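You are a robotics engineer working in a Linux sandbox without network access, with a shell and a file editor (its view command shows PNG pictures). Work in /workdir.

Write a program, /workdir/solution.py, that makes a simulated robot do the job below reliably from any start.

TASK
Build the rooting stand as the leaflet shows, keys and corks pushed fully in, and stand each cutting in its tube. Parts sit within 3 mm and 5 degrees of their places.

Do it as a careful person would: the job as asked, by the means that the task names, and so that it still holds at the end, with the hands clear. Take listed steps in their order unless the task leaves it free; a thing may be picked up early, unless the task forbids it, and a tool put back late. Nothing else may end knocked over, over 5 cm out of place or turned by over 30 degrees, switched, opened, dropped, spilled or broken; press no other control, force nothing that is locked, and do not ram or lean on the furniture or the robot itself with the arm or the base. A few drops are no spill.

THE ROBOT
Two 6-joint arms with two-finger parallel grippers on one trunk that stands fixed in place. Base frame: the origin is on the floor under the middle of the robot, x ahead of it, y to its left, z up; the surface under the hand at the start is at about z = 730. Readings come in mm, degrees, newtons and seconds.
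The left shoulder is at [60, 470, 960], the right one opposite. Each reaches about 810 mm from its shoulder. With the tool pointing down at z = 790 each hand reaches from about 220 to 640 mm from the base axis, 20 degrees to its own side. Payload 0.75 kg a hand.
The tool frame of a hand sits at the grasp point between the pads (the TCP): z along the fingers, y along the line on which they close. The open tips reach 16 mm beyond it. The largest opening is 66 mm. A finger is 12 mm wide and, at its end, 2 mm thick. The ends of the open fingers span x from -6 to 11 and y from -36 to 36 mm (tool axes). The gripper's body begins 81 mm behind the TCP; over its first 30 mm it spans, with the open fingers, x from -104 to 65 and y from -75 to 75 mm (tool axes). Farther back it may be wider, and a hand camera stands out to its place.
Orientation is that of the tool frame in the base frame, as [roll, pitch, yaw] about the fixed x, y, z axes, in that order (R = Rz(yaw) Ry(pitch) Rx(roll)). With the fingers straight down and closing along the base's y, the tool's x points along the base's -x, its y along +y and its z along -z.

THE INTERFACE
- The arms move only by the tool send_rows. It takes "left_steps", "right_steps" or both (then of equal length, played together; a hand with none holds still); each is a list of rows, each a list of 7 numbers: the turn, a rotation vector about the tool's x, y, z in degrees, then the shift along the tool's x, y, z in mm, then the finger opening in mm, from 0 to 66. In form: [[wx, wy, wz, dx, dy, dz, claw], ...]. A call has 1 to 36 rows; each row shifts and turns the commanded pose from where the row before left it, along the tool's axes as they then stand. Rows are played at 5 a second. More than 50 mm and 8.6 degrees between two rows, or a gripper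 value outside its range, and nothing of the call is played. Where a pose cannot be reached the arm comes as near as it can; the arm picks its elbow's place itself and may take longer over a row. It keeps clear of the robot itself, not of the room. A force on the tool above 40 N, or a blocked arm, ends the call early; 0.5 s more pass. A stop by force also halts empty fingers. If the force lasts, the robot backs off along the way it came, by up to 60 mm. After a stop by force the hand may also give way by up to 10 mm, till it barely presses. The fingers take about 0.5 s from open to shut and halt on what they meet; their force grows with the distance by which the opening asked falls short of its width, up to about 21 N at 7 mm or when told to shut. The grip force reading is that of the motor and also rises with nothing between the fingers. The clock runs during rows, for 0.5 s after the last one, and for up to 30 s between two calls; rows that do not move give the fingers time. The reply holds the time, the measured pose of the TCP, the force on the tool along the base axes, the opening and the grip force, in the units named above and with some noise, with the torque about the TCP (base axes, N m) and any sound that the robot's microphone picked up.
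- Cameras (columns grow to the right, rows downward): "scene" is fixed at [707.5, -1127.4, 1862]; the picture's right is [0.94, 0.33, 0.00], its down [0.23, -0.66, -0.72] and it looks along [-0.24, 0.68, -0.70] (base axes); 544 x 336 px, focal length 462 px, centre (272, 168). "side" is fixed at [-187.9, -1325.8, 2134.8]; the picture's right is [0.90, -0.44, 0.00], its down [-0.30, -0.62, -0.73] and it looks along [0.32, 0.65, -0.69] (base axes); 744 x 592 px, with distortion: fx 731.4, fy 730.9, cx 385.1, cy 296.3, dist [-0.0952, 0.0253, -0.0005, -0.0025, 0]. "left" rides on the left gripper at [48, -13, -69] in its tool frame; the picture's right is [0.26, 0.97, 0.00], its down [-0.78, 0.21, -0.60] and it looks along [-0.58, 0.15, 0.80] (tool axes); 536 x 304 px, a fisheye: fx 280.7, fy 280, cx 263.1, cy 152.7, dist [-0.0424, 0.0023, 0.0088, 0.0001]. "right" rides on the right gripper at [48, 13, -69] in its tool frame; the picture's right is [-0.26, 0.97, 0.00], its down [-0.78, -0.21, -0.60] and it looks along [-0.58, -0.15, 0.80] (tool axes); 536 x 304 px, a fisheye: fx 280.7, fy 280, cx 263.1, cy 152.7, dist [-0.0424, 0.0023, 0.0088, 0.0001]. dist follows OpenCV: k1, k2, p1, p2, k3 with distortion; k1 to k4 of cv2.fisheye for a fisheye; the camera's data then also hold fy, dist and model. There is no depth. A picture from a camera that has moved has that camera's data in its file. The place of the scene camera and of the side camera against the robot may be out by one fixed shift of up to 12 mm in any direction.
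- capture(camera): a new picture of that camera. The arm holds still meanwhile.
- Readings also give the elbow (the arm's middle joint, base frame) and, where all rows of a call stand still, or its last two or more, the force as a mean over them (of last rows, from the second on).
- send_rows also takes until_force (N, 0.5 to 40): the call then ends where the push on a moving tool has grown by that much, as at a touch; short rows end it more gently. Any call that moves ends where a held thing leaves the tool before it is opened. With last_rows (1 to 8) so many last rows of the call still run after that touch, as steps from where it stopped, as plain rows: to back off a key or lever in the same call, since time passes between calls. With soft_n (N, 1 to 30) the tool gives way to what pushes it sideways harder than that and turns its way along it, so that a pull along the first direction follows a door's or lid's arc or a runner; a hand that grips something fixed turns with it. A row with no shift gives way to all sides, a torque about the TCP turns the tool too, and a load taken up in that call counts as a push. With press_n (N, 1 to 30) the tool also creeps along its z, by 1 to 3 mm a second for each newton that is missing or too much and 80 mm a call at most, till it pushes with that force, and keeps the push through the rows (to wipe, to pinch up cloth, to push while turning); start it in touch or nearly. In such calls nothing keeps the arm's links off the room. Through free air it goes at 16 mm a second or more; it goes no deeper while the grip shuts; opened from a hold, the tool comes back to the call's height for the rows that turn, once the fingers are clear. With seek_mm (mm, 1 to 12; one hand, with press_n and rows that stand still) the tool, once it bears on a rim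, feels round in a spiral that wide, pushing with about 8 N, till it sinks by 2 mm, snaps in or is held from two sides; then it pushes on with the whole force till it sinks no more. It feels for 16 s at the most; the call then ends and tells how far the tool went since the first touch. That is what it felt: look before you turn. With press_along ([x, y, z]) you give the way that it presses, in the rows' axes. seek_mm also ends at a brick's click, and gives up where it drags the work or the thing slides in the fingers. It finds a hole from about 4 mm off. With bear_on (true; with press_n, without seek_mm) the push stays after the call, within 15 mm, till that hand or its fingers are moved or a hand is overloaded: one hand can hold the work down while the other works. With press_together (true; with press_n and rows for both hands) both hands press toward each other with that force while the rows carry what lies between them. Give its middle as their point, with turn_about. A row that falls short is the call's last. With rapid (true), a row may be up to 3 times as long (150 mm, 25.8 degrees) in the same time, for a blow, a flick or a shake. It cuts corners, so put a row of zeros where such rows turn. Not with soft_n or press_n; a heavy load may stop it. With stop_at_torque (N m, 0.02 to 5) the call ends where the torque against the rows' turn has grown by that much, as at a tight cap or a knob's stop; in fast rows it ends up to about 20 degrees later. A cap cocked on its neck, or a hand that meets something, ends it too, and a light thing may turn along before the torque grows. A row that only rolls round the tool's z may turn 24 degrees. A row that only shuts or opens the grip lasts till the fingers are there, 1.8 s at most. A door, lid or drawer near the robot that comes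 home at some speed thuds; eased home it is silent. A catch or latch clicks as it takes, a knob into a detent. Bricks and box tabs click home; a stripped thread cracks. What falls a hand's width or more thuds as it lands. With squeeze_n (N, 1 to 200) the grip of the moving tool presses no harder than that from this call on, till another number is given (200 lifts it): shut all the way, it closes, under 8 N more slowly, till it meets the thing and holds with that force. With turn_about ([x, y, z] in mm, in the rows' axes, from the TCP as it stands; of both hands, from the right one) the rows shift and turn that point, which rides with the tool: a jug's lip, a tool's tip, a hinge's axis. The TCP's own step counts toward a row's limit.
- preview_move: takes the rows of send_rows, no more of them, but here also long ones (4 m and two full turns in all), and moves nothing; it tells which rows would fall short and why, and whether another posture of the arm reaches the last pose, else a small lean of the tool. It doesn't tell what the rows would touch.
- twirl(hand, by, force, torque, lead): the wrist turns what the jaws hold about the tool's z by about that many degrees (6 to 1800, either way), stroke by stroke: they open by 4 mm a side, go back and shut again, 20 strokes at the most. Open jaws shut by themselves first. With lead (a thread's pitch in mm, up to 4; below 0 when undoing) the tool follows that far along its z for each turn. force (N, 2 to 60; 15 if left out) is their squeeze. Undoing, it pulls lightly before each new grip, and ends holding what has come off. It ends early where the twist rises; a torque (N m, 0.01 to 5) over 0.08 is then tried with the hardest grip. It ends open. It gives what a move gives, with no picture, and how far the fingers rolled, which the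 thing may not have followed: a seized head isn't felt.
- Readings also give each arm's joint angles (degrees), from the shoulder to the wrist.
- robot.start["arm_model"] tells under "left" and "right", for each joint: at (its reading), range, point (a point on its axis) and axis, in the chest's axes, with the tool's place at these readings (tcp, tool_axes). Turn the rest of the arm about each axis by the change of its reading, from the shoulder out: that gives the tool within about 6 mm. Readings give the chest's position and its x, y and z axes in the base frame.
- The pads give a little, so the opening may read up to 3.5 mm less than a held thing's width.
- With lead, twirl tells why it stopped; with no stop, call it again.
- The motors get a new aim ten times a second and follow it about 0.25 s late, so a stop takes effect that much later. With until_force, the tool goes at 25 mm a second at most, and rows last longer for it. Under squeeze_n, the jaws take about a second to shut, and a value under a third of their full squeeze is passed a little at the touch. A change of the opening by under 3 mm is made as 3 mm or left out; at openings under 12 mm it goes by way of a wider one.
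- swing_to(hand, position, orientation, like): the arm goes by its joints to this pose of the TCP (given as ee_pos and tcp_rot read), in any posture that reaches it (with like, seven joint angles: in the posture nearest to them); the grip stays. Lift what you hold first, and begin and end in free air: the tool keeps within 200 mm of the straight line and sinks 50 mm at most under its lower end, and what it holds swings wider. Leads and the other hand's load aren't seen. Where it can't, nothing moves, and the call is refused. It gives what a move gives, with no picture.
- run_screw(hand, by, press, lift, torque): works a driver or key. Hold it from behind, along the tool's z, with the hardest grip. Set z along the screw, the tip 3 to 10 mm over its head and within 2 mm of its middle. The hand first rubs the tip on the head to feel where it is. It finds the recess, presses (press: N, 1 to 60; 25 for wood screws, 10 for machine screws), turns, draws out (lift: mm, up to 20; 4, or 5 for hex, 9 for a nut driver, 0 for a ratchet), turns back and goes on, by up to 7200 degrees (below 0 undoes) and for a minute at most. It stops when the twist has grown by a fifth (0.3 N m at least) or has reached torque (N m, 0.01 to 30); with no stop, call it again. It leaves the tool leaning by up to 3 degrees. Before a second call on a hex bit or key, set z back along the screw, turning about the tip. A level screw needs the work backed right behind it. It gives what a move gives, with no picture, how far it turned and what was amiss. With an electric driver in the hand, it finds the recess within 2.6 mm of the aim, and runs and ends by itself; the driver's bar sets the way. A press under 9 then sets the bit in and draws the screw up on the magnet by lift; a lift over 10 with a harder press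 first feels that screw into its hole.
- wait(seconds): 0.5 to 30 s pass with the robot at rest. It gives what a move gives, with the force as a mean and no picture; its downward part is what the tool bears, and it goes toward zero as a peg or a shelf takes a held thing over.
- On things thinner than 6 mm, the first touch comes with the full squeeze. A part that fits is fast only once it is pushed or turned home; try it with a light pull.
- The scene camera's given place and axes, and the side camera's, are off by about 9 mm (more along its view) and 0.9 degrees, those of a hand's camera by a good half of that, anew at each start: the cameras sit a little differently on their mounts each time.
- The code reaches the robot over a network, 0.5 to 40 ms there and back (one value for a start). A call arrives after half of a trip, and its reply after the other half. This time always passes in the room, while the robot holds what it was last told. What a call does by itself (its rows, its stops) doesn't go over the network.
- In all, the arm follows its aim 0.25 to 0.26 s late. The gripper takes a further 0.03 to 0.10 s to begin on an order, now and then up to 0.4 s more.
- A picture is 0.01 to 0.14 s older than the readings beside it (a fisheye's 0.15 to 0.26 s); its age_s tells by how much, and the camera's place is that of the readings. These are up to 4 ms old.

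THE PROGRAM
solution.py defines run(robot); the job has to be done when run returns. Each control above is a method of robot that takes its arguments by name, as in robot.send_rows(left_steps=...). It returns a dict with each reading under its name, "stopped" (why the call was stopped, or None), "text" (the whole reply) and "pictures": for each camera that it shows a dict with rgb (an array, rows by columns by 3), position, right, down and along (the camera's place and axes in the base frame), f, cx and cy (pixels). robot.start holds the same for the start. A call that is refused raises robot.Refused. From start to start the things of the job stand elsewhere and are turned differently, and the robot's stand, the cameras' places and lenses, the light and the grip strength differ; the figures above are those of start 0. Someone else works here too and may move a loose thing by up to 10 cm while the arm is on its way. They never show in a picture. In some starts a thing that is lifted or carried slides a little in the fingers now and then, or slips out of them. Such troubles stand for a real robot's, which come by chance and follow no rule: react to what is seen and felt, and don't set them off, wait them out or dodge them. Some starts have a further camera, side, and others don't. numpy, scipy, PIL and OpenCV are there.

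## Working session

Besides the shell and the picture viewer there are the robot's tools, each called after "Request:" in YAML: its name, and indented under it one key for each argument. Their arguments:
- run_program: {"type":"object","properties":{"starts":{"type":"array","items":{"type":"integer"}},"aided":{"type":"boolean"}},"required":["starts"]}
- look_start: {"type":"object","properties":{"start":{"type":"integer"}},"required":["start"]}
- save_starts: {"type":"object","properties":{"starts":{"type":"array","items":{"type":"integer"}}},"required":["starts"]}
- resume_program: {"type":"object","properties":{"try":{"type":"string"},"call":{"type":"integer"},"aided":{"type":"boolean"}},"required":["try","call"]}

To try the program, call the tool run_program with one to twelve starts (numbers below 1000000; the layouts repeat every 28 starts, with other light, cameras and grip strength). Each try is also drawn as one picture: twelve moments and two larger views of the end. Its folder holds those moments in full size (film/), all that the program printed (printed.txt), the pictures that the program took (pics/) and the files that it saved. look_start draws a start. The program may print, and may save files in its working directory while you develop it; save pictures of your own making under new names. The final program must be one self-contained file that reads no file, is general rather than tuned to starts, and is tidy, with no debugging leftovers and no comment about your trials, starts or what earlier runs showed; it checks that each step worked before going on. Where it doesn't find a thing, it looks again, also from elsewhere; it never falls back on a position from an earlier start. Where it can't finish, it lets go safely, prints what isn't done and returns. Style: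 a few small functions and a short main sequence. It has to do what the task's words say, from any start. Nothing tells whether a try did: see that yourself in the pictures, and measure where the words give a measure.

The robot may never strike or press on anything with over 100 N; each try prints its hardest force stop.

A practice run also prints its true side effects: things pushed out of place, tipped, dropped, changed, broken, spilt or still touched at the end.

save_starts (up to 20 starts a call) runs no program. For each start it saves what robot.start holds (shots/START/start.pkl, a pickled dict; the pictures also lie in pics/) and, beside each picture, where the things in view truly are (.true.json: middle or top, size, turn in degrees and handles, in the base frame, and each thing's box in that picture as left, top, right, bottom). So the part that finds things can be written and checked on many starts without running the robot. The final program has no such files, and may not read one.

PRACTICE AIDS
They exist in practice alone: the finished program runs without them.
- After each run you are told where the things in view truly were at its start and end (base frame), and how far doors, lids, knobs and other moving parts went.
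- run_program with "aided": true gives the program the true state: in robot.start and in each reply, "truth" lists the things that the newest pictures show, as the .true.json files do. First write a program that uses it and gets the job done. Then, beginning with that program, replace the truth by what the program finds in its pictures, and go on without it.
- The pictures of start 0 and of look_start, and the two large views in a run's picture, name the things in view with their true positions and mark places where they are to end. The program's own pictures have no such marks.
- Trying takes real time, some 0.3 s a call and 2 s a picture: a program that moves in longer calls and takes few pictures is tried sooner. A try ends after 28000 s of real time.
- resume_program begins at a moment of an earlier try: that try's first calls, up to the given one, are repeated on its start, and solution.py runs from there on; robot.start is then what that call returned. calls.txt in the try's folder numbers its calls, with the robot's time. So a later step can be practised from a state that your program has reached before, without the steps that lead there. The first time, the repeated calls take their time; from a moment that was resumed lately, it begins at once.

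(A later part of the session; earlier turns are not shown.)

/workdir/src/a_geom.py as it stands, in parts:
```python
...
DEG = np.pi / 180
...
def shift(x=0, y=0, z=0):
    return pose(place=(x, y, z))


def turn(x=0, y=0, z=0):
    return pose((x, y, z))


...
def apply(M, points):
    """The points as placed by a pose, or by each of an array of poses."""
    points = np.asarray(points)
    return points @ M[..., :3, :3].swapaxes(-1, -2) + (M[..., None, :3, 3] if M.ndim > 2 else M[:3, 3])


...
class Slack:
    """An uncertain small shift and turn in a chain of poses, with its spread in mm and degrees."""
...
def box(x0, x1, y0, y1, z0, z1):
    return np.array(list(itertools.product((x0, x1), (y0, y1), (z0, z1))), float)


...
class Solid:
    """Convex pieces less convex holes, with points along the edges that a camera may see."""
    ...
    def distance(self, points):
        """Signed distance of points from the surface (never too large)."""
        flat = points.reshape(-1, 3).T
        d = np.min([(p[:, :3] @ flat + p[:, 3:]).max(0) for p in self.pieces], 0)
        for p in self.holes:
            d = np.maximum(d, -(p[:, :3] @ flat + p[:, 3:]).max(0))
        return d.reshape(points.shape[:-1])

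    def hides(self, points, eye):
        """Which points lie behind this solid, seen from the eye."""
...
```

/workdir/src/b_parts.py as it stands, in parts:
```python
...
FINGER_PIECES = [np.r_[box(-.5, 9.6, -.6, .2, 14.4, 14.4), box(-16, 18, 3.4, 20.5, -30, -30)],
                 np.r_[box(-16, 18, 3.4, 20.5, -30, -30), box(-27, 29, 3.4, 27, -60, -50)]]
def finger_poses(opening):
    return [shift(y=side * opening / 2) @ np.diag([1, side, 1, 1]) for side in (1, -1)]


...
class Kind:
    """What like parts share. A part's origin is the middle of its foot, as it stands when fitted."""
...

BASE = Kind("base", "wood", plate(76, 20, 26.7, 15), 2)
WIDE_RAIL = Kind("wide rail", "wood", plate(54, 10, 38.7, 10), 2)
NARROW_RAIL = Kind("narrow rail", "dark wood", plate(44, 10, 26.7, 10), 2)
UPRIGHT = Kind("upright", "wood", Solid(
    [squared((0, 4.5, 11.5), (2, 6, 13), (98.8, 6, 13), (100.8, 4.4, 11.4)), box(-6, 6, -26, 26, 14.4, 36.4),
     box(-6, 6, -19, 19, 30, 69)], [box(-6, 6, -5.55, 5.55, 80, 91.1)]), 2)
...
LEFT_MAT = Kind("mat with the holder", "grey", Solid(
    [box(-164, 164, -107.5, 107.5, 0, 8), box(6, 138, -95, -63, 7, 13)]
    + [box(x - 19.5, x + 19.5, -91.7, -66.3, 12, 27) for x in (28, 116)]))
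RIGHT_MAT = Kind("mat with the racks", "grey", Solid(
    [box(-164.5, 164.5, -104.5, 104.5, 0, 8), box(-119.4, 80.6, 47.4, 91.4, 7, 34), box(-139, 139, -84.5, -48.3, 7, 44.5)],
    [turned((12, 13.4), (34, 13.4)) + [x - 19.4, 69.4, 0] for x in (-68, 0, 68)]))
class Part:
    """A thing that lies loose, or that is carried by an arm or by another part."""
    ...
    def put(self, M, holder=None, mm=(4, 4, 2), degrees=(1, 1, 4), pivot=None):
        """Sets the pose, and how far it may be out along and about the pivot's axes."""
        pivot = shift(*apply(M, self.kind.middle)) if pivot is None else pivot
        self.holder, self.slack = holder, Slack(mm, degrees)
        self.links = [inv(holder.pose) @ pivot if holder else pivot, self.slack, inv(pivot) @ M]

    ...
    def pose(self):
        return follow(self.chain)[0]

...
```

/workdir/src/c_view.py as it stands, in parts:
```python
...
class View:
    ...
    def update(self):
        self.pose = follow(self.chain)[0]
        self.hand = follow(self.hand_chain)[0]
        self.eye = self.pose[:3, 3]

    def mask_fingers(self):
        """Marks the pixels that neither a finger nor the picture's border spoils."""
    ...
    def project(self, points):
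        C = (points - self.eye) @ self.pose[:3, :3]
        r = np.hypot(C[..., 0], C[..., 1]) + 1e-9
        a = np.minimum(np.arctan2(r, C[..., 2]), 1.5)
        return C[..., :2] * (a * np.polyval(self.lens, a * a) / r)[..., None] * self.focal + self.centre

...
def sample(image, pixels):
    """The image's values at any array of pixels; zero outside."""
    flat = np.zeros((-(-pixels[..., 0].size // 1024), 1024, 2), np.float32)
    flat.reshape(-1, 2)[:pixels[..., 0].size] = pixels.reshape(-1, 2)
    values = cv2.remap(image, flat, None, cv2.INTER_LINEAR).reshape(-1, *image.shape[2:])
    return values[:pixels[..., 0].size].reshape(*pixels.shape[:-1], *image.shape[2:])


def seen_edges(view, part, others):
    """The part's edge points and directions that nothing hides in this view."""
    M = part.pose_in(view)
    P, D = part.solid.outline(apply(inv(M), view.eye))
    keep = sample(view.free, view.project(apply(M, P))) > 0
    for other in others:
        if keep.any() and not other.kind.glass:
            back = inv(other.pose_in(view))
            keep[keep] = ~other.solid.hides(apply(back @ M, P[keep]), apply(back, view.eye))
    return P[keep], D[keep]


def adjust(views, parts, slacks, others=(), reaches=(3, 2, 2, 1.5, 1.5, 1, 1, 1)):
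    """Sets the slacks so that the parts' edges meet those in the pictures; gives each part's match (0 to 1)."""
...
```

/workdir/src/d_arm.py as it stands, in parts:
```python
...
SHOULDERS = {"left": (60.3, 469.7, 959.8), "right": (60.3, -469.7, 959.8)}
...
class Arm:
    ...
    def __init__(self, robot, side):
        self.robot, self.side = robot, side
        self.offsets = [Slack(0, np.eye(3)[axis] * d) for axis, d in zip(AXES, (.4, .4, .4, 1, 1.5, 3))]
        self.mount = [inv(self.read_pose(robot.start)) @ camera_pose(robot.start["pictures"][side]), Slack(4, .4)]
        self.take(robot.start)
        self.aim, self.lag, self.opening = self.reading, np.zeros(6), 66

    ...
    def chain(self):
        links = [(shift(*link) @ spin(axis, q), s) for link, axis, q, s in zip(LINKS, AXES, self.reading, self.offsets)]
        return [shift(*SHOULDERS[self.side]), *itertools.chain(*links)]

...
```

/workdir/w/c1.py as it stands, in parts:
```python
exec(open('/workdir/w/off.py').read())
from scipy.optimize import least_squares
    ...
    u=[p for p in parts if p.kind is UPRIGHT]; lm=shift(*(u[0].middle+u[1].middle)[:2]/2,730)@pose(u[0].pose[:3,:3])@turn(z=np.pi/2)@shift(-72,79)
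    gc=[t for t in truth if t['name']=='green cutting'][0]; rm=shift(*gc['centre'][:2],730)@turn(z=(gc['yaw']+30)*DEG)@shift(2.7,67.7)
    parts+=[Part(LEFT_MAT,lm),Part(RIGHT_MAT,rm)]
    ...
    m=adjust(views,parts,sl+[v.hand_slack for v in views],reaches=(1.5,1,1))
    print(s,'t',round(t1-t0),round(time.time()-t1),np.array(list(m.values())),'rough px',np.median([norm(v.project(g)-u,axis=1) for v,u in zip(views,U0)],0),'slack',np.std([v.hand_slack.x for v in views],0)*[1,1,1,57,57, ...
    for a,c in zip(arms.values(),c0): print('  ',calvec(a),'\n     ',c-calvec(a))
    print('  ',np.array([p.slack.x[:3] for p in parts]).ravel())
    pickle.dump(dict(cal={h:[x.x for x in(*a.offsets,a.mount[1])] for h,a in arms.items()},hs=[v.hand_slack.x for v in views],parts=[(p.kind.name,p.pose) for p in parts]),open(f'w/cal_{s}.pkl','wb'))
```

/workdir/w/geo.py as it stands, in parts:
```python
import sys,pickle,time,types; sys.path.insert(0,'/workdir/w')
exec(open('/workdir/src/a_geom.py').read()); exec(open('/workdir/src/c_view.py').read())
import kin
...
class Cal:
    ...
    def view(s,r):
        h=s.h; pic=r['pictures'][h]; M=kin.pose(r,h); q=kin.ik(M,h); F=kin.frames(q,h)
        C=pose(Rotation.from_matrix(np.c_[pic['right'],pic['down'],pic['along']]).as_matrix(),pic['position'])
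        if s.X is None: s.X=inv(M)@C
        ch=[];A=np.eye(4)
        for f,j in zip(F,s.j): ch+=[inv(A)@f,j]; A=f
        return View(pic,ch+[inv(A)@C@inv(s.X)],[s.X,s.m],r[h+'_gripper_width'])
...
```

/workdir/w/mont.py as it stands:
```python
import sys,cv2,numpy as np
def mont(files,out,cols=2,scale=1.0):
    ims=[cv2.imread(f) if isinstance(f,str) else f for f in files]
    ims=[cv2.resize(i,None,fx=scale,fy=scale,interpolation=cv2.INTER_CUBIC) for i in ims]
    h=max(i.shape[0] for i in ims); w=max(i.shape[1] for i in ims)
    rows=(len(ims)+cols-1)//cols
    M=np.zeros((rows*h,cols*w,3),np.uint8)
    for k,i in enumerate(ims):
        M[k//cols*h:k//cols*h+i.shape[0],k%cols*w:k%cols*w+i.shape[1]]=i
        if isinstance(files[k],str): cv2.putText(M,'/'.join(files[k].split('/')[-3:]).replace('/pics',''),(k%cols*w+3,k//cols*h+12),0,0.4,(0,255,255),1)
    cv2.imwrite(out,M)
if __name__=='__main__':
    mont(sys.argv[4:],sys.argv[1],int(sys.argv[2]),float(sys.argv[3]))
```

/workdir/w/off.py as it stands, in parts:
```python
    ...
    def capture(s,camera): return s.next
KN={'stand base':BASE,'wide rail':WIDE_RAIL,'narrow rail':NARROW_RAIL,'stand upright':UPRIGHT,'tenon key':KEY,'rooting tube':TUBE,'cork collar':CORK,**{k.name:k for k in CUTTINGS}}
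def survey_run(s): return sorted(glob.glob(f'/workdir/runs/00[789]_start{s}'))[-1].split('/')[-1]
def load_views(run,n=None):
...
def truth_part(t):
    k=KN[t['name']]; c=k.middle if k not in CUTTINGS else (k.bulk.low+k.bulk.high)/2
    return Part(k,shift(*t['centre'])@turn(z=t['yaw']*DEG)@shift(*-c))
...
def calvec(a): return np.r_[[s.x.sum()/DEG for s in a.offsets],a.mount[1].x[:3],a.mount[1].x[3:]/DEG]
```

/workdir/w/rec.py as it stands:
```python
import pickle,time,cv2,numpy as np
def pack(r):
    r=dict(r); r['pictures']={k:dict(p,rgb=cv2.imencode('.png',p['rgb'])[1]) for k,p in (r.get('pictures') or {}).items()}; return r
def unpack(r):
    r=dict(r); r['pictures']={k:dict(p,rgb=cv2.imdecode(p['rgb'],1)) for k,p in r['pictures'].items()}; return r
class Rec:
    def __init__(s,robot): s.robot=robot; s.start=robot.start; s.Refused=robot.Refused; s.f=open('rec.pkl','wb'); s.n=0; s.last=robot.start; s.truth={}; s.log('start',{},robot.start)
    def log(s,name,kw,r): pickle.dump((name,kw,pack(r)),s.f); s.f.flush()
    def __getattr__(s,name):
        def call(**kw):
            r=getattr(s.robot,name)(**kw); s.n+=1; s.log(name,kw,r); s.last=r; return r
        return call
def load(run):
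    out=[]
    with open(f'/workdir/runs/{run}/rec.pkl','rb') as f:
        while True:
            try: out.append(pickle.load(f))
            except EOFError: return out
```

```bash
cd /workdir; python3 - <<'E'
s=open('src/d_arm.py').read()
s=s.replace('''        self.offsets = [''','''        self.footing = Slack(2, .2)
        self.offsets = [''').replace("(.4, .4, .4, 1, 1.5, 3)","(1, .5, .5, 2, 2, 3)").replace("Slack(4, .4)]","Slack(5, .4)]")
s=s.replace("return [shift(*SHOULDERS[self.side]), *itertools","return [shift(*SHOULDERS[self.side]), self.footing, *itertools")
open('src/d_arm.py','w').write(s)
s=open('src/c_view.py').read()
s=s.replace("keep = sample(view.free, view.project(apply(M, P))) > 0","keep = sample(view.free, view.project(apply(M, P))) > 0 if part.kind is not FINGER else P[:, 2] > -28")
open('src/c_view.py','w').write(s)
s=open('src/b_parts.py').read()
s=s.replace('''BASE = Kind(''','''FINGER = Kind("finger", "black", Solid(FINGER_PIECES[:1]))
BASE = Kind(''')
open('src/b_parts.py','w').write(s)
E
cat > w/c2.py <<'E'
exec(open('/workdir/w/off.py').read())
BLOCK=Kind('block','wood',Solid([box(-115,115,-38,38,0,20)]))
FOOT=float(os.environ.get('FOOT',1))
def fingers(a):
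    out=[]
    for F in finger_poses(a.width):
        p=Part(FINGER,np.eye(4)); p.holder=a; p.links=[F]; out.append(p)
    return out
def fing_only(a,vs):
    v=vs[0]; keep=v.rgb; x0=a.mount[1].x.copy(); sp=a.mount[1].spread.copy(); v.rgb=np.mean([u.rgb for u in vs],0); a.mount[1].spread[3:]=0
    X=a.mount[0]; a.mount[0]=X@pose(x0[3:]); a.mount[1].x[3:]=0; ch=v.chain; v.chain=[*v.hand_chain,*a.mount]
    m=adjust([v],fingers(a),[a.mount[1]],reaches=(10,8,8,6,6,4,4,3,3,2,2,1,1,1)); d=X[:3,:3]@(a.mount[1].x[:3]-x0[:3])
    a.mount[0]=X; a.mount[1].x=x0; a.mount[1].spread=sp; v.rgb=keep; v.chain=ch; v.update(); return d,np.mean(list(m.values())).round(2)
for s in map(int,sys.argv[1:]):
    rng=np.random.default_rng(s)
    arms,views,truth=load_views(survey_run(s)); t0=time.time(); cs=[x for a in arms.values() for x in(*a.offsets,a.mount[1],a.footing)]
    for a in arms.values(): a.footing.spread*=FOOT
    b=[truth_part(t) for t in truth if t['name']=='stand base'][0]; M0=b.pose; b.put(M0@pose((0,0,rng.normal()*.05),np.r_[rng.normal(size=2)*7,0]),mm=(15,15,.2),degrees=(.02,.02,6))
    b.solid=BLOCK.solid; m1=adjust(views,[b],cs+[b.slack],reaches=np.geomspace(16,4,24))[b]; b.solid=BASE.solid
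    for v in views: v.mask_fingers()
    m2=adjust(views,[b],cs+[b.slack],reaches=np.geomspace(5,1.5,18))[b]; t1=time.time()
    c0=[calvec(a) for a in arms.values()]; g=np.array([[450,0,740.],[450,-250,740],[450,250,740]]); U0=[v.project(g) for v in views]
    parts=[truth_part(t) for t in truth if t['name'] in('stand base','wide rail','narrow rail','stand upright')]
    u=[p for p in parts if p.kind is UPRIGHT]; lm=shift(*(u[0].middle+u[1].middle)[:2]/2,730)@pose(u[0].pose[:3,:3])@turn(z=np.pi/2)@shift(-72,79)
    gc=[t for t in truth if t['name']=='green cutting'][0]; rm=shift(*gc['centre'][:2],730)@turn(z=(gc['yaw']+30)*DEG)@shift(2.7,67.7)
    parts+=[Part(LEFT_MAT,lm),Part(RIGHT_MAT,rm)]; D=b.pose@inv(M0)
    for p in parts: p.put(p.pose,mm=(8,8,.2),degrees=(.02,.02,2) if p.kind is not UPRIGHT else 1); p.slack.x[:3]=D[:3,:3]@M0[:3,3]+D[:3,3]-M0[:3,3]
    sl=cs+[p.slack for p in parts]
    adjust(views,parts,sl,reaches=np.geomspace(5,1.5,18))
    for v in views: v.mask_fingers()
    m=adjust(views,parts,sl+[v.hand_slack for v in views],reaches=(1.5,1,1,1,1,1))
    print(s,'t',round(t1-t0),round(time.time()-t1),round(m1,2),round(m2,2),np.array(list(m.values())),'rough px',np.median([norm(v.project(g)-u,axis=1) for v,u in zip(views,U0)],0),'slack',np.std([v.hand_slack.x for v in views],0)*[1,1,1,57,57,57])
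    for a,c in zip(arms.values(),c0): print('  ',calvec(a),a.footing.x*[1,1,1,57,57,57],*fing_only(a,[v for v in views if v.arm is a]))
    print('  ',np.mean([p.slack.x[:3] for p in parts],0),np.std([p.slack.x[:3] for p in parts],0))
    pickle.dump(dict(cal={h:[x.x for x in(*a.offsets,a.mount[1],a.footing)] for h,a in arms.items()},hs=[v.hand_slack.x for v in views],parts=[(p.kind.name,p.pose) for p in parts]),open(f'w/cal_{s}.pkl','wb'))
E
export OMP_NUM_THREADS=1 OPENBLAS_NUM_THREADS=1; (python3 w/c2.py 1 2 3 4 5 > /tmp/o1 2>&1 & python3 w/c2.py 6 7 8 9 10 > /tmp/o2 2>&1; wait); cat /tmp/o1 /tmp/o2
```

```text
1 t 2 8 0.6 0.77 [0.78 0.69 0.71 0.74 0.76 0.66 0.76] rough px [1.48 1.32 0.92] slack [0.28 0.32 0.36 0.07 0.09 0.11]
   [ 0.5   0.04  0.01 -1.38  1.46  0.6   1.58 -2.94 -5.7  -0.6   0.19  0.15] [1.08 1.57 1.16 0.04 0.03 0.02] [-1.23 -0.12  2.59] 0.7
   [-0.26  0.06  0.1   1.1   1.28  1.98  2.68  4.49 13.52 -0.02  0.52  0.41] [ 0.7  -1.72 -2.23  0.32 -0.03 -0.01] [ 1.08 -0.45  2.4 ] 0.69
   [-4.06  0.2   0.  ] [0.34 0.93 0.22]
2 t 2 8 0.6 0.76 [0.81 0.75 0.74 0.79 0.79 0.74 0.8 ] rough px [2.92 2.63 2.79] slack [0.46 0.26 0.21 0.1  0.11 0.08]
   [-0.71  0.15 -0.37 -0.58 -4.58 -0.88  1.02  0.04 -3.32 -0.58  0.11  0.06] [-4.68  2.24 -2.5   0.07  0.06 -0.03] [ 0.13 -0.31  3.01] 0.68
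   [-0.58 -0.45  0.25 -0.13 -0.52 -0.88  3.62  0.77  7.07 -0.08  0.15  0.07] [ 1.07  0.14 -1.1  -0.07  0.22 -0.02] [ 0.02 -0.32  0.94] 0.58
   [ 8.38 -5.38  0.01] [2.38 0.58 0.14]
3 t 3 11 0.61 0.78 [0.81 0.74 0.74 0.8  0.8  0.75 0.8 ] rough px [2.58 2.76 1.7 ] slack [0.42 0.22 0.26 0.09 0.11 0.14]
   [ 0.35  0.2   0.13  1.35  2.21 -1.7  -1.69 -1.46 -1.04 -0.6   0.09  0.04] [ 2.34 -1.04  1.38  0.29  0.07  0.01] [0.4  0.07 3.22] 0.66
   [  0.16  -0.15  -0.39   1.53  -1.78  -3.71   4.55  -3.26 -10.57  -0.44   0.24   0.07] [-1.33 -1.07 -0.81  0.17  0.36  0.01] [-0.43 -1.18  1.31] 0.68
   [-2.22  4.78 -0.  ] [2.33 0.63 0.12]
4 t 3 10 0.59 0.77 [0.8  0.76 0.77 0.81 0.81 0.77 0.81] rough px [1.21 1.38 0.88] slack [0.33 0.26 0.16 0.1  0.08 0.08]
   [ 1.01  0.42  0.03 -3.03 -1.26  0.51  2.7   0.39  0.1  -0.24 -0.14 -0.11] [-0.75  1.66  0.23 -0.22 -0.29  0.04] [ 0.01 -0.65  1.71] 0.71
   [-0.53  0.08 -0.28  1.97 -0.75  0.25  2.34 -2.11 -0.27 -0.31  0.12  0.08] [-0.52 -1.83 -0.74  0.08  0.03 -0.02] [ 0.99 -0.94  1.21] 0.66
   [2.93 0.27 0.  ] [0.23 0.31 0.12]
5 t 3 10 0.59 0.76 [0.81 0.76 0.76 0.79 0.79 0.73 0.81] rough px [2.39 2.45 2.21] slack [0.28 0.34 0.31 0.1  0.08 0.14]
   [ 0.11 -0.16 -0.44  0.08 -1.44 -3.95 -4.16  0.63 -1.1  -0.15 -0.04 -0.09] [-1.13 -0.81  0.74  0.03  0.6   0.  ] [-0.47  0.14  2.99] 0.74
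   [ 0.11  0.36 -0.34 -0.34 -1.93 -0.38 -3.62  1.45 -6.23  0.08 -0.1  -0.06] [-1.34  0.69 -0.6   0.2  -0.11  0.  ] [ 1.25 -0.56  0.78] 0.65
   [ 5.75  0.2  -0.  ] [0.6  0.9  0.24]
6 t 2 7 0.58 0.8 [0.82 0.77 0.76 0.79 0.8  0.76 0.81] rough px [0.72 0.83 1.02] slack [0.25 0.18 0.18 0.06 0.06 0.07]
   [-0.23  0.22 -0.54  1.49  2.12 -3.61  2.03  0.37 -4.69  0.22  0.66  0.4 ] [ 1.67 -1.63 -0.43  0.33  0.05 -0.01] [-0.46  0.4   2.13] 0.71
   [ 0.87  0.01  0.06 -2.32  0.32 -1.9  -0.52  1.88 -0.42 -0.02  0.29  0.18] [-0.12  1.06 -0.85 -0.05 -0.08  0.03] [ 0.73 -1.22  0.46] 0.75
   [-3.48  1.25  0.  ] [0.46 0.51 0.09]
7 t 2 9 0.61 0.77 [0.81 0.74 0.74 0.8  0.8  0.75 0.81] rough px [2.03 2.14 1.83] slack [0.38 0.2  0.21 0.08 0.09 0.13]
   [ 1.2   0.15  0.12 -3.21  0.19  0.47  4.04 -5.27 -6.96  0.15  0.18  0.12] [ 0.71  2.27 -1.54 -0.11 -0.23  0.05] [-0.85  0.63  2.42] 0.68
   [-0.61 -0.18 -0.29  2.67 -0.27 -2.84  0.46  3.5  -4.43 -0.41  0.28  0.14] [-0.58 -2.7  -1.18  0.28  0.37 -0.02] [ 1.04 -1.54  1.19] 0.74
   [-0.32  0.85  0.  ] [0.71 0.36 0.14]
8 t 3 11 0.6 0.77 [0.81 0.74 0.74 0.77 0.78 0.71 0.8 ] rough px [2.47 2.47 2.29] slack [0.35 0.37 0.4  0.09 0.08 0.1 ]
   [ 0.76  0.32 -0.38 -2.29 -1.65  2.21  1.64 -1.03  7.38  0.16  0.27  0.24] [-1.54  1.92  1.79 -0.07  0.14  0.03] [-0.1   0.35  2.36] 0.73
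   [ 0.22 -0.15  0.14 -0.45 -2.33  1.59 -1.96  5.55  0.82 -0.46  0.74  0.6 ] [-0.88 -1.6  -0.9   0.19  0.17  0.01] [-0.64 -1.29  1.66] 0.73
   [ 5.55 -0.67 -0.  ] [0.24 0.83 0.3 ]
9 t 3 11 0.59 0.78 [0.81 0.72 0.73 0.78 0.79 0.72 0.79] rough px [2.09 2.33 1.47] slack [0.27 0.24 0.22 0.07 0.06 0.08]
   [ 1.01  0.26 -0.65 -2.76  0.68  5.08  2.7  -4.43  4.18 -0.34 -0.27 -0.1 ] [-0.07  1.41 -0.51 -0.08  0.16  0.04] [ 0.02 -0.75  2.68] 0.73
   [ -0.01  -0.47  -0.12   0.86  -1.1    2.3    3.01  -0.31 -12.05  -0.02   0.34   0.29] [-0.61 -1.74 -1.33  0.21  0.51 -0.  ] [ 0.5  -0.08  1.37] 0.69
   [1.59 0.62 0.  ] [0.86 0.44 0.13]
10 t 2 10 0.61 0.76 [0.81 0.75 0.75 0.8  0.81 0.76 0.82] rough px [2.16 1.9  2.48] slack [0.35 0.27 0.23 0.08 0.1  0.12]
   [-1.8   0.22 -0.41  5.77 -0.98 -0.19 -2.65 -3.16  0.27 -0.3   0.31  0.25] [-1.33 -2.16 -1.11  0.29 -0.01 -0.07] [-0.48 -0.56  1.98] 0.7
   [-0.67 -0.05  0.05  2.06 -0.71 -2.19  0.49 -3.07 -6.54 -0.39  0.24  0.13] [ 0.08  1.38 -1.52  0.17  0.04 -0.03] [ 0.29 -0.6   2.1 ] 0.69
   [2.85 1.69 0.  ] [0.24 0.3  0.15]
```

```bash
cd /workdir; cat >> w/off.py <<'E'
def calibrated(s):
    arms,views,truth=load_views(survey_run(s)); c=pickle.load(open(f'/workdir/w/cal_{s}.pkl','rb'))
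    for h,a in arms.items():
        for x,y in zip((*a.offsets,a.mount[1],a.footing),c['cal'][h]): x.x=y
    for v,x in zip(views,c['hs']): v.hand_slack.x=x; v.update(); v.mask_fingers()
    K={k.name:k for k in(*KN.values(),LEFT_MAT,RIGHT_MAT)}; parts=[Part(K[n],M) for n,M in c['parts']]
    b=[p for p in parts if p.kind is BASE][0]; d=b.middle-[t for t in truth if t['name']=='stand base'][0]['centre']
    for t in truth: t['centre']=list(t['centre']+d)
    return arms,views,truth,parts
E
cat > w/k1.py <<'E'
exec(open('/workdir/w/off.py').read())
import collections
S=collections.defaultdict(list)
for s in range(1,11):
    arms,views,truth,parts=calibrated(s); small=[truth_part(t) for t in truth if KN[t['name']] in(KEY,CORK,*CUTTINGS) and t['tilt']<4]; allp=parts+small; ref=[]
    for v in views:
        g=np.log(v.rgb+6); gr=(g[...,1]-np.maximum(g[...,0],g[...,2])>.05)&(v.rgb[...,1]>70); t=np.median(g[gr],0); ref.append(t)
        def add(n,px):
            c=sample(g,px)-t; S[n].append(np.c_[c[:,0]-c[:,1],c[:,2]-c[:,1],c[:,1]])
        add('table',np.argwhere(gr)[::300,::-1]); add('finger',np.argwhere(cv2.dilate(v.free,np.ones((21,21)))[10:-10,10:-10]==0)[::300,::-1]+10)
        for p in allp:
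            P=np.random.uniform(p.solid.low,p.solid.high,(600 if p in parts else 60,3)); P=P[p.solid.distance(P)<-(3 if p.kind not in CUTTINGS else 2)]
            if p.kind in CUTTINGS: P=np.array([[0,0,150.],[0,0,155],[0,0,160],[0,0,145]])
            W=apply(p.pose,P); k=(sample(v.free,v.project(W))>0)&(norm(W-v.eye,axis=1)<500) if len(W) else []
            if not np.any(k): continue
            P,W=P[k],W[k]
            for o in allp:
                if o is not p: k=~o.solid.hides(apply(inv(o.pose),W),apply(inv(o.pose),v.eye)); P,W=P[k],W[k]
            if p.kind in(LEFT_MAT,RIGHT_MAT):
                k=(P[:,2]<8)&~p.solid.hides(P*[1,1,0]+[0,0,8.5],apply(inv(p.pose),v.eye))
                if k.any(): add('mat',v.project(W[k]))
                if (P[:,2]>10).any(): add('rack',v.project(W[P[:,2]>10]))
            elif len(W): add(p.kind.name,v.project(W))
    ref=np.array(ref); print(s,[(np.exp(r.mean(0)).round(),(r[:,0]-r[:,1]).std().round(3),r[:,1].std().round(2)) for r in(ref[:12],ref[12:])])
for n,a in S.items():
    a=np.concatenate(a); print(f'{n:15}',len(a),*[np.percentile(a[:,i],[3,15,50,85,97]) for i in range(3)])
E
python3 w/k1.py
```

```text
1 [(array([142., 150., 111.], dtype=float32), np.float32(0.001), np.float32(0.09)), (array([117., 128.,  86.], dtype=float32), np.float32(0.049), np.float32(0.07))]
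2 [(array([136., 144., 109.], dtype=float32), np.float32(0.002), np.float32(0.05)), (array([113., 125.,  97.], dtype=float32), np.float32(0.005), np.float32(0.04))]
3 [(array([167., 177., 138.], dtype=float32), np.float32(0.003), np.float32(0.12)), (array([152., 168., 133.], dtype=float32), np.float32(0.006), np.float32(0.07))]
4 [(array([177., 198., 154.], dtype=float32), np.float32(0.003), np.float32(0.07)), (array([154., 169., 130.], dtype=float32), np.float32(0.003), np.float32(0.04))]
5 [(array([133., 148., 113.], dtype=float32), np.float32(0.003), np.float32(0.05)), (array([153., 169., 131.], dtype=float32), np.float32(0.005), np.float32(0.05))]
6 [(array([171., 193., 151.], dtype=float32), np.float32(0.004), np.float32(0.09)), (array([156., 173., 132.], dtype=float32), np.float32(0.005), np.float32(0.1))]
7 [(array([129., 140., 105.], dtype=float32), np.float32(0.004), np.float32(0.06)), (array([145., 158., 118.], dtype=float32), np.float32(0.004), np.float32(0.06))]
8 [(array([117., 125.,  93.], dtype=float32), np.float32(0.004), np.float32(0.06)), (array([141., 155., 113.], dtype=float32), np.float32(0.004), np.float32(0.09))]
9 [(array([146., 154., 111.], dtype=float32), np.float32(0.003), np.float32(0.06)), (array([135., 143., 102.], dtype=float32), np.float32(0.001), np.float32(0.05))]
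10 [(array([137., 152., 118.], dtype=float32), np.float32(0.004), np.float32(0.05)), (array([149., 163., 122.], dtype=float32), np.float32(0.004), np.float32(0.04))]
table           21725 [-0.02 -0.01  0.    0.01  0.03] [-0.05 -0.02 -0.    0.02  0.05] [-0.45 -0.19 -0.    0.1   0.18]
finger          30396 [0.13 0.16 0.19 0.24 0.31] [-0.03  0.05  0.12  0.17  0.21] [-2.03 -1.77 -1.44 -1.    0.07]
upright         23069 [0.35 0.39 0.44 0.49 0.53] [-0.44 -0.39 -0.33 -0.23 -0.13] [-1.1  -0.92 -0.54 -0.25 -0.02]
wide rail       7460 [0.32 0.35 0.38 0.41 0.43] [-0.3  -0.25 -0.19 -0.11 -0.06] [-0.38 -0.18 -0.03  0.09  0.18]
narrow rail     8162 [0.27 0.31 0.38 0.44 0.49] [-0.08 -0.02  0.05  0.1   0.13] [-1.04 -0.81 -0.57 -0.37 -0.27]
mat             2979 [0.1  0.11 0.13 0.17 0.28] [0.04 0.18 0.21 0.23 0.25] [-0.97 -0.69 -0.45 -0.3  -0.15]
rack            5459 [0.13 0.23 0.28 0.32 0.41] [-0.22 -0.11 -0.04 -0.    0.04] [-0.74 -0.22  0.19  0.31  0.48]
key             740 [0.3  0.33 0.41 0.48 0.54] [-0.18 -0.1   0.01  0.08  0.12] [-1.91 -1.51 -0.81 -0.5  -0.37]
base            35822 [0.31 0.34 0.37 0.41 0.46] [-0.38 -0.22 -0.16 -0.1  -0.05] [-0.87 -0.21 -0.06  0.06  0.21]
cork            1079 [0.26 0.33 0.37 0.44 0.67] [-0.52 -0.25 -0.16 -0.12 -0.01] [-1.39 -0.59 -0.02  0.14  0.32]
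green cutting   220 [-0.43 -0.37 -0.28 -0.1   0.15] [-0.84 -0.78 -0.67 -0.36 -0.11] [-1.15 -0.85 -0.41 -0.19 -0.05]
purple cutting  233 [0.12 0.31 0.62 0.79 0.84] [0.13 0.3  0.68 0.88 0.95] [-1.4  -1.23 -1.   -0.59  0.02]
red cutting     183 [0.26 0.65 1.22 1.41 1.51] [-0.17 -0.    0.14  0.3   0.39] [-2.03 -1.78 -1.36 -0.87 -0.28]
```

```bash
cd /workdir; ls; ls src w runs; wc -l src/*.py
```

```text
pics
runs
shots
solution.py
src
start0
w
runs:
002_start1
004_start0
005_start0
005_start5
006_start0
006_start21
007_start1
007_start10
007_start2
007_start3
007_start4
007_start5
007_start6
007_start7
007_start8
007_start9

src:
a_geom.py
b_parts.py
c_view.py
d_arm.py

w:
__pycache__
a.png
an1.py
an2.py
an3.py
an4.py
an5.py
an6.py
b.png
build.py
c.png
c1.py
c2.py
cal.pkl
cal_1.pkl
cal_10.pkl
cal_2.pkl
cal_3.pkl
cal_4.pkl
cal_5.pkl
cal_6.pkl
cal_7.pkl
cal_8.pkl
cal_9.pkl
dev.py
fing.py
geo.py
k1.py
kin.py
m1.py
m2.py
m3.py
m4.py
m5.py
m6.py
mont.py
off.py
plot.py
rec.py
show.py
sv.py
t1.py
tab.py
tab2.py
vis.py
x_survey.py
  168 src/a_geom.py
   85 src/b_parts.py
  117 src/c_view.py
  120 src/d_arm.py
  490 total
```

```bash
cd /workdir; cat src/a_geom.py src/b_parts.py
```

```text
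"""Builds the rooting stand: finds the parts with the hand cameras and fits them one by one.

Lengths are in mm and angles in radians; a pose is a 4x4 matrix in the robot's base frame.
"""
import itertools

import cv2
import numpy as np
from numpy.linalg import inv, norm
from scipy.spatial import ConvexHull
from scipy.spatial.transform import Rotation

DEG = np.pi / 180
TABLE = 730.0


# ---------------------------------------------------------------- poses

def pose(turn=(0, 0, 0), place=(0, 0, 0)):
    """Pose from a rotation (vector or matrix) and a place."""
    M = np.eye(4)
    M[:3, :3] = turn if np.ndim(turn) == 2 else cv2.Rodrigues(np.array(turn, float))[0]
    M[:3, 3] = place
    return M


def shift(x=0, y=0, z=0):
    return pose(place=(x, y, z))


def turn(x=0, y=0, z=0):
    return pose((x, y, z))


def spin(axis, angles):
    """Turns about one of the three axes, by one angle or an array of them."""
    M = np.tile(np.eye(4), (*np.shape(angles), 1, 1))
    i, j = (axis + 1) % 3, (axis + 2) % 3
    M[..., i, i] = M[..., j, j] = np.cos(angles)
    M[..., j, i], M[..., i, j] = np.sin(angles), -np.sin(angles)
    return M


def circle(count):
    return spin(2, np.arange(count) * 2 * np.pi / count)


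def apply(M, points):
    """The points as placed by a pose, or by each of an array of poses."""
    points = np.asarray(points)
    return points @ M[..., :3, :3].swapaxes(-1, -2) + (M[..., None, :3, 3] if M.ndim > 2 else M[:3, 3])


def rotvec(M):
    return Rotation.from_matrix(M[:3, :3]).as_rotvec()


def unit(v):
    return v / (norm(v, axis=-1, keepdims=True) + 1e-9)


def adjoint(M):
    """Takes a small (shift, turn) in the frame M to one about the base origin."""
    R = M[:3, :3]
    A = np.zeros((6, 6))
    A[:3, :3] = A[3:, 3:] = R
    A[:3, 3:] = np.cross(M[:3, 3], R.T).T
    return A


class Slack:
    """An uncertain small shift and turn in a chain of poses, with its spread in mm and degrees."""

    def __init__(self, mm=0, degrees=0):
        self.x = np.zeros(6)
        self.spread = np.r_[np.ones(3) * mm, np.ones(3) * degrees * DEG]

    @property
    def pose(self):
        return pose(self.x[3:], self.x[:3])


def follow(chain):
    """The pose at the end of a chain of poses and slacks, and the frame of each slack."""
    M, frames = np.eye(4), {}
    for link in chain:
        if isinstance(link, Slack):
            M = frames[link] = M @ link.pose
        else:
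            M = M @ link
    return M, frames


# ---------------------------------------------------------------- shapes

def box(x0, x1, y0, y1, z0, z1):
    return np.array(list(itertools.product((x0, x1), (y0, y1), (z0, z1))), float)


def squared(*levels):
    """Corners of a piece given by (z, half length, half width) at some heights."""
    return np.concatenate([box(-a, a, -b, b, z, z)[::2] for z, a, b in levels])


def turned(*levels):
    """Corners of a round piece given by (z, radius) at some heights."""
    a = np.arange(32) * np.pi / 16
    return np.concatenate([np.c_[r * np.cos(a), r * np.sin(a), z + 0 * a] for z, r in levels])


def hull_edges(hull, step=2.5):
    """Rows of (point, direction, the normals of both faces) along the edges of a convex piece."""
    rows = []
    for i, k in np.ndindex(hull.neighbors.shape):
        j = hull.neighbors[i, k]
        n1, n2 = hull.equations[i, :3], hull.equations[j, :3]
        if i < j and n1 @ n2 < .9995:
            a, b = hull.points[np.delete(hull.simplices[i], k)]
            n = max(1, round(norm(b - a) / step))
            along = a + (np.arange(n)[:, None] + .5) / n * (b - a)
            rows.append(np.c_[along, np.tile(np.r_[unit(b - a), n1, n2], (n, 1))])
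    return np.concatenate(rows)


class Solid:
    """Convex pieces less convex holes, with points along the edges that a camera may see."""

    def __init__(self, pieces, holes=()):
        hulls = [ConvexHull(p) for p in (*pieces, *holes)]
        planes = [np.unique(h.equations.round(5), axis=0) for h in hulls]
        self.pieces, self.holes = planes[:len(pieces)], planes[len(pieces):]
        self.corners = np.concatenate(pieces)
        self.low, self.high = self.corners.min(0), self.corners.max(0)
        edges = [hull_edges(h) for h in hulls]
        outer = np.concatenate([np.full(len(e), i < len(pieces)) for i, e in enumerate(edges)])
        P, D, N1, N2 = np.split(np.concatenate(edges), 4, 1)
        around = np.arange(16) * np.pi / 8 + .1
        filled = sum(self.distance(P + .3 * (np.cos(a) * N1 + np.sin(a) * np.cross(D, N1))) < 0 for a in around)
        smooth = (N1 * N2).sum(1) > .93
        keep = np.where(smooth, outer & (abs(self.distance(P)) < .05), filled % 8 > 0)
        self.P, self.D, self.N1, self.N2, self.smooth = (a[keep] for a in (P, D, N1, N2, smooth))
        self.jutting = (outer & (filled < 8) | smooth)[keep]

    def distance(self, points):
        """Signed distance of points from the surface (never too large)."""
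        flat = points.reshape(-1, 3).T
        d = np.min([(p[:, :3] @ flat + p[:, 3:]).max(0) for p in self.pieces], 0)
        for p in self.holes:
            d = np.maximum(d, -(p[:, :3] @ flat + p[:, 3:]).max(0))
        return d.reshape(points.shape[:-1])

    def hides(self, points, eye):
        """Which points lie behind this solid, seen from the eye."""
        u = unit(eye - points) + 1e-9
        a, b = (self.low - points) / u, (self.high - points) / u
        near = np.maximum(np.minimum(a, b).max(1), .4)
        far = np.minimum(np.maximum(a, b).min(1), norm(eye - points, axis=1))
        hit = far > near + .3
        if hit.any():
            t = near[hit, None] + (far - near)[hit, None] * np.linspace(.1, .99, 14) ** 1.6
            hit[hit] = self.distance(points[hit, None] + u[hit, None] * t[..., None]).min(1) < -.03
        return hit

    def outline(self, eye):
        """Points and directions of the edges and rounded outlines that face the eye."""
        a, b = ((eye - self.P) * self.N1).sum(1), ((eye - self.P) * self.N2).sum(1)
        keep = np.where(self.smooth, a * b < 0, ~self.jutting | (a > 0) | (b > 0))
        return self.P[keep], self.D[keep]


# ---------------------------------------------------------------- parts

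SOCKETS = (-52, 0, 52)
MORTISES = (-95, 95)
FINGER_PIECES = [np.r_[box(-.5, 9.6, -.6, .2, 14.4, 14.4), box(-16, 18, 3.4, 20.5, -30, -30)],
                 np.r_[box(-16, 18, 3.4, 20.5, -30, -30), box(-27, 29, 3.4, 27, -60, -50)]]


def finger_poses(opening):
    return [shift(y=side * opening / 2) @ np.diag([1, side, 1, 1]) for side in (1, -1)]


def plate(width, height, slot, depth):
    sockets = [turned((max(height - 12, 0), 13.4), (height, 13.4)) + [x, 0, 0] for x in SOCKETS]
    slots = [box(x - 6.45, x + 6.45, -slot / 2, slot / 2, height - depth, height) for x in MORTISES]
    return Solid([box(-115, 115, -width / 2, width / 2, 0, height)], sockets + slots)


class Kind:
    """What like parts share. A part's origin is the middle of its foot, as it stands when fitted."""

    def __init__(self, name, colour, solid, symmetry=1, bulk=None):
        self.name, self.colour, self.solid, self.bulk = name, colour, solid, bulk or solid
        self.glass = colour == "glass"
        self.symmetries = circle(symmetry)
        self.middle = (solid.low + solid.high) / 2


FINGER = Kind("finger", "black", Solid(FINGER_PIECES[:1]))
BASE = Kind("base", "wood", plate(76, 20, 26.7, 15), 2)
WIDE_RAIL = Kind("wide rail", "wood", plate(54, 10, 38.7, 10), 2)
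NARROW_RAIL = Kind("narrow rail", "dark wood", plate(44, 10, 26.7, 10), 2)
UPRIGHT = Kind("upright", "wood", Solid(
    [squared((0, 4.5, 11.5), (2, 6, 13), (98.8, 6, 13), (100.8, 4.4, 11.4)), box(-6, 6, -26, 26, 14.4, 36.4),
     box(-6, 6, -19, 19, 30, 69)], [box(-6, 6, -5.55, 5.55, 80, 91.1)]), 2)
KEY = Kind("key", "dark wood", Solid(
    [box(-22.3, -5.8, -6.8, 6.8, 0, 21.8), np.r_[box(-7, 20.8, -5, 5, 0, 9.9), box(22.3, 22.3, -3.5, 3.5, 1.3, 8.5)]]))
TUBE = Kind("tube", "glass", Solid([turned((0, 9), (5, 12.8), (100, 12.8))]), 24)
CORK = Kind("cork", "wood", Solid(
    [turned((0, 8.5), (12.2, 11.3)), turned((12, 14.4), (21, 14.4))], [turned((17, 3.7), (21, 5.8))]), 24)
STEM = turned((0, 2.8), (142, 2.8))
LEAVES = squared((126, 8, 4), (150, 27, 5), (176, 4, 4))
CUTTINGS = [Kind(f"{c} cutting", c, Solid([STEM]), 2, Solid([STEM, LEAVES])) for c in ("green", "purple", "red")]
LEFT_MAT = Kind("mat with the holder", "grey", Solid(
    [box(-164, 164, -107.5, 107.5, 0, 8), box(6, 138, -95, -63, 7, 13)]
    + [box(x - 19.5, x + 19.5, -91.7, -66.3, 12, 27) for x in (28, 116)]))
RIGHT_MAT = Kind("mat with the racks", "grey", Solid(
    [box(-164.5, 164.5, -104.5, 104.5, 0, 8), box(-119.4, 80.6, 47.4, 91.4, 7, 34), box(-139, 139, -84.5, -48.3, 7, 44.5)],
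    [turned((12, 13.4), (34, 13.4)) + [x - 19.4, 69.4, 0] for x in (-68, 0, 68)]))


class Part:
    """A thing that lies loose, or that is carried by an arm or by another part."""

    def __init__(self, kind, M):
        self.kind, self.solid = kind, kind.solid
        self.put(M)

    def put(self, M, holder=None, mm=(4, 4, 2), degrees=(1, 1, 4), pivot=None):
        """Sets the pose, and how far it may be out along and about the pivot's axes."""
        pivot = shift(*apply(M, self.kind.middle)) if pivot is None else pivot
        self.holder, self.slack = holder, Slack(mm, degrees)
        self.links = [inv(holder.pose) @ pivot if holder else pivot, self.slack, inv(pivot) @ M]

    def chain_in(self, view):
        if self.holder is view.arm:
            return view.hand_chain + self.links
        return self.chain

    def pose_in(self, view):
        return follow(self.chain_in(view))[0]

    @property
    def chain(self):
        return (self.holder.chain if self.holder else []) + self.links

    @property
    def pose(self):
        return follow(self.chain)[0]

    @property
    def middle(self):
        return apply(self.pose, self.kind.middle)
```

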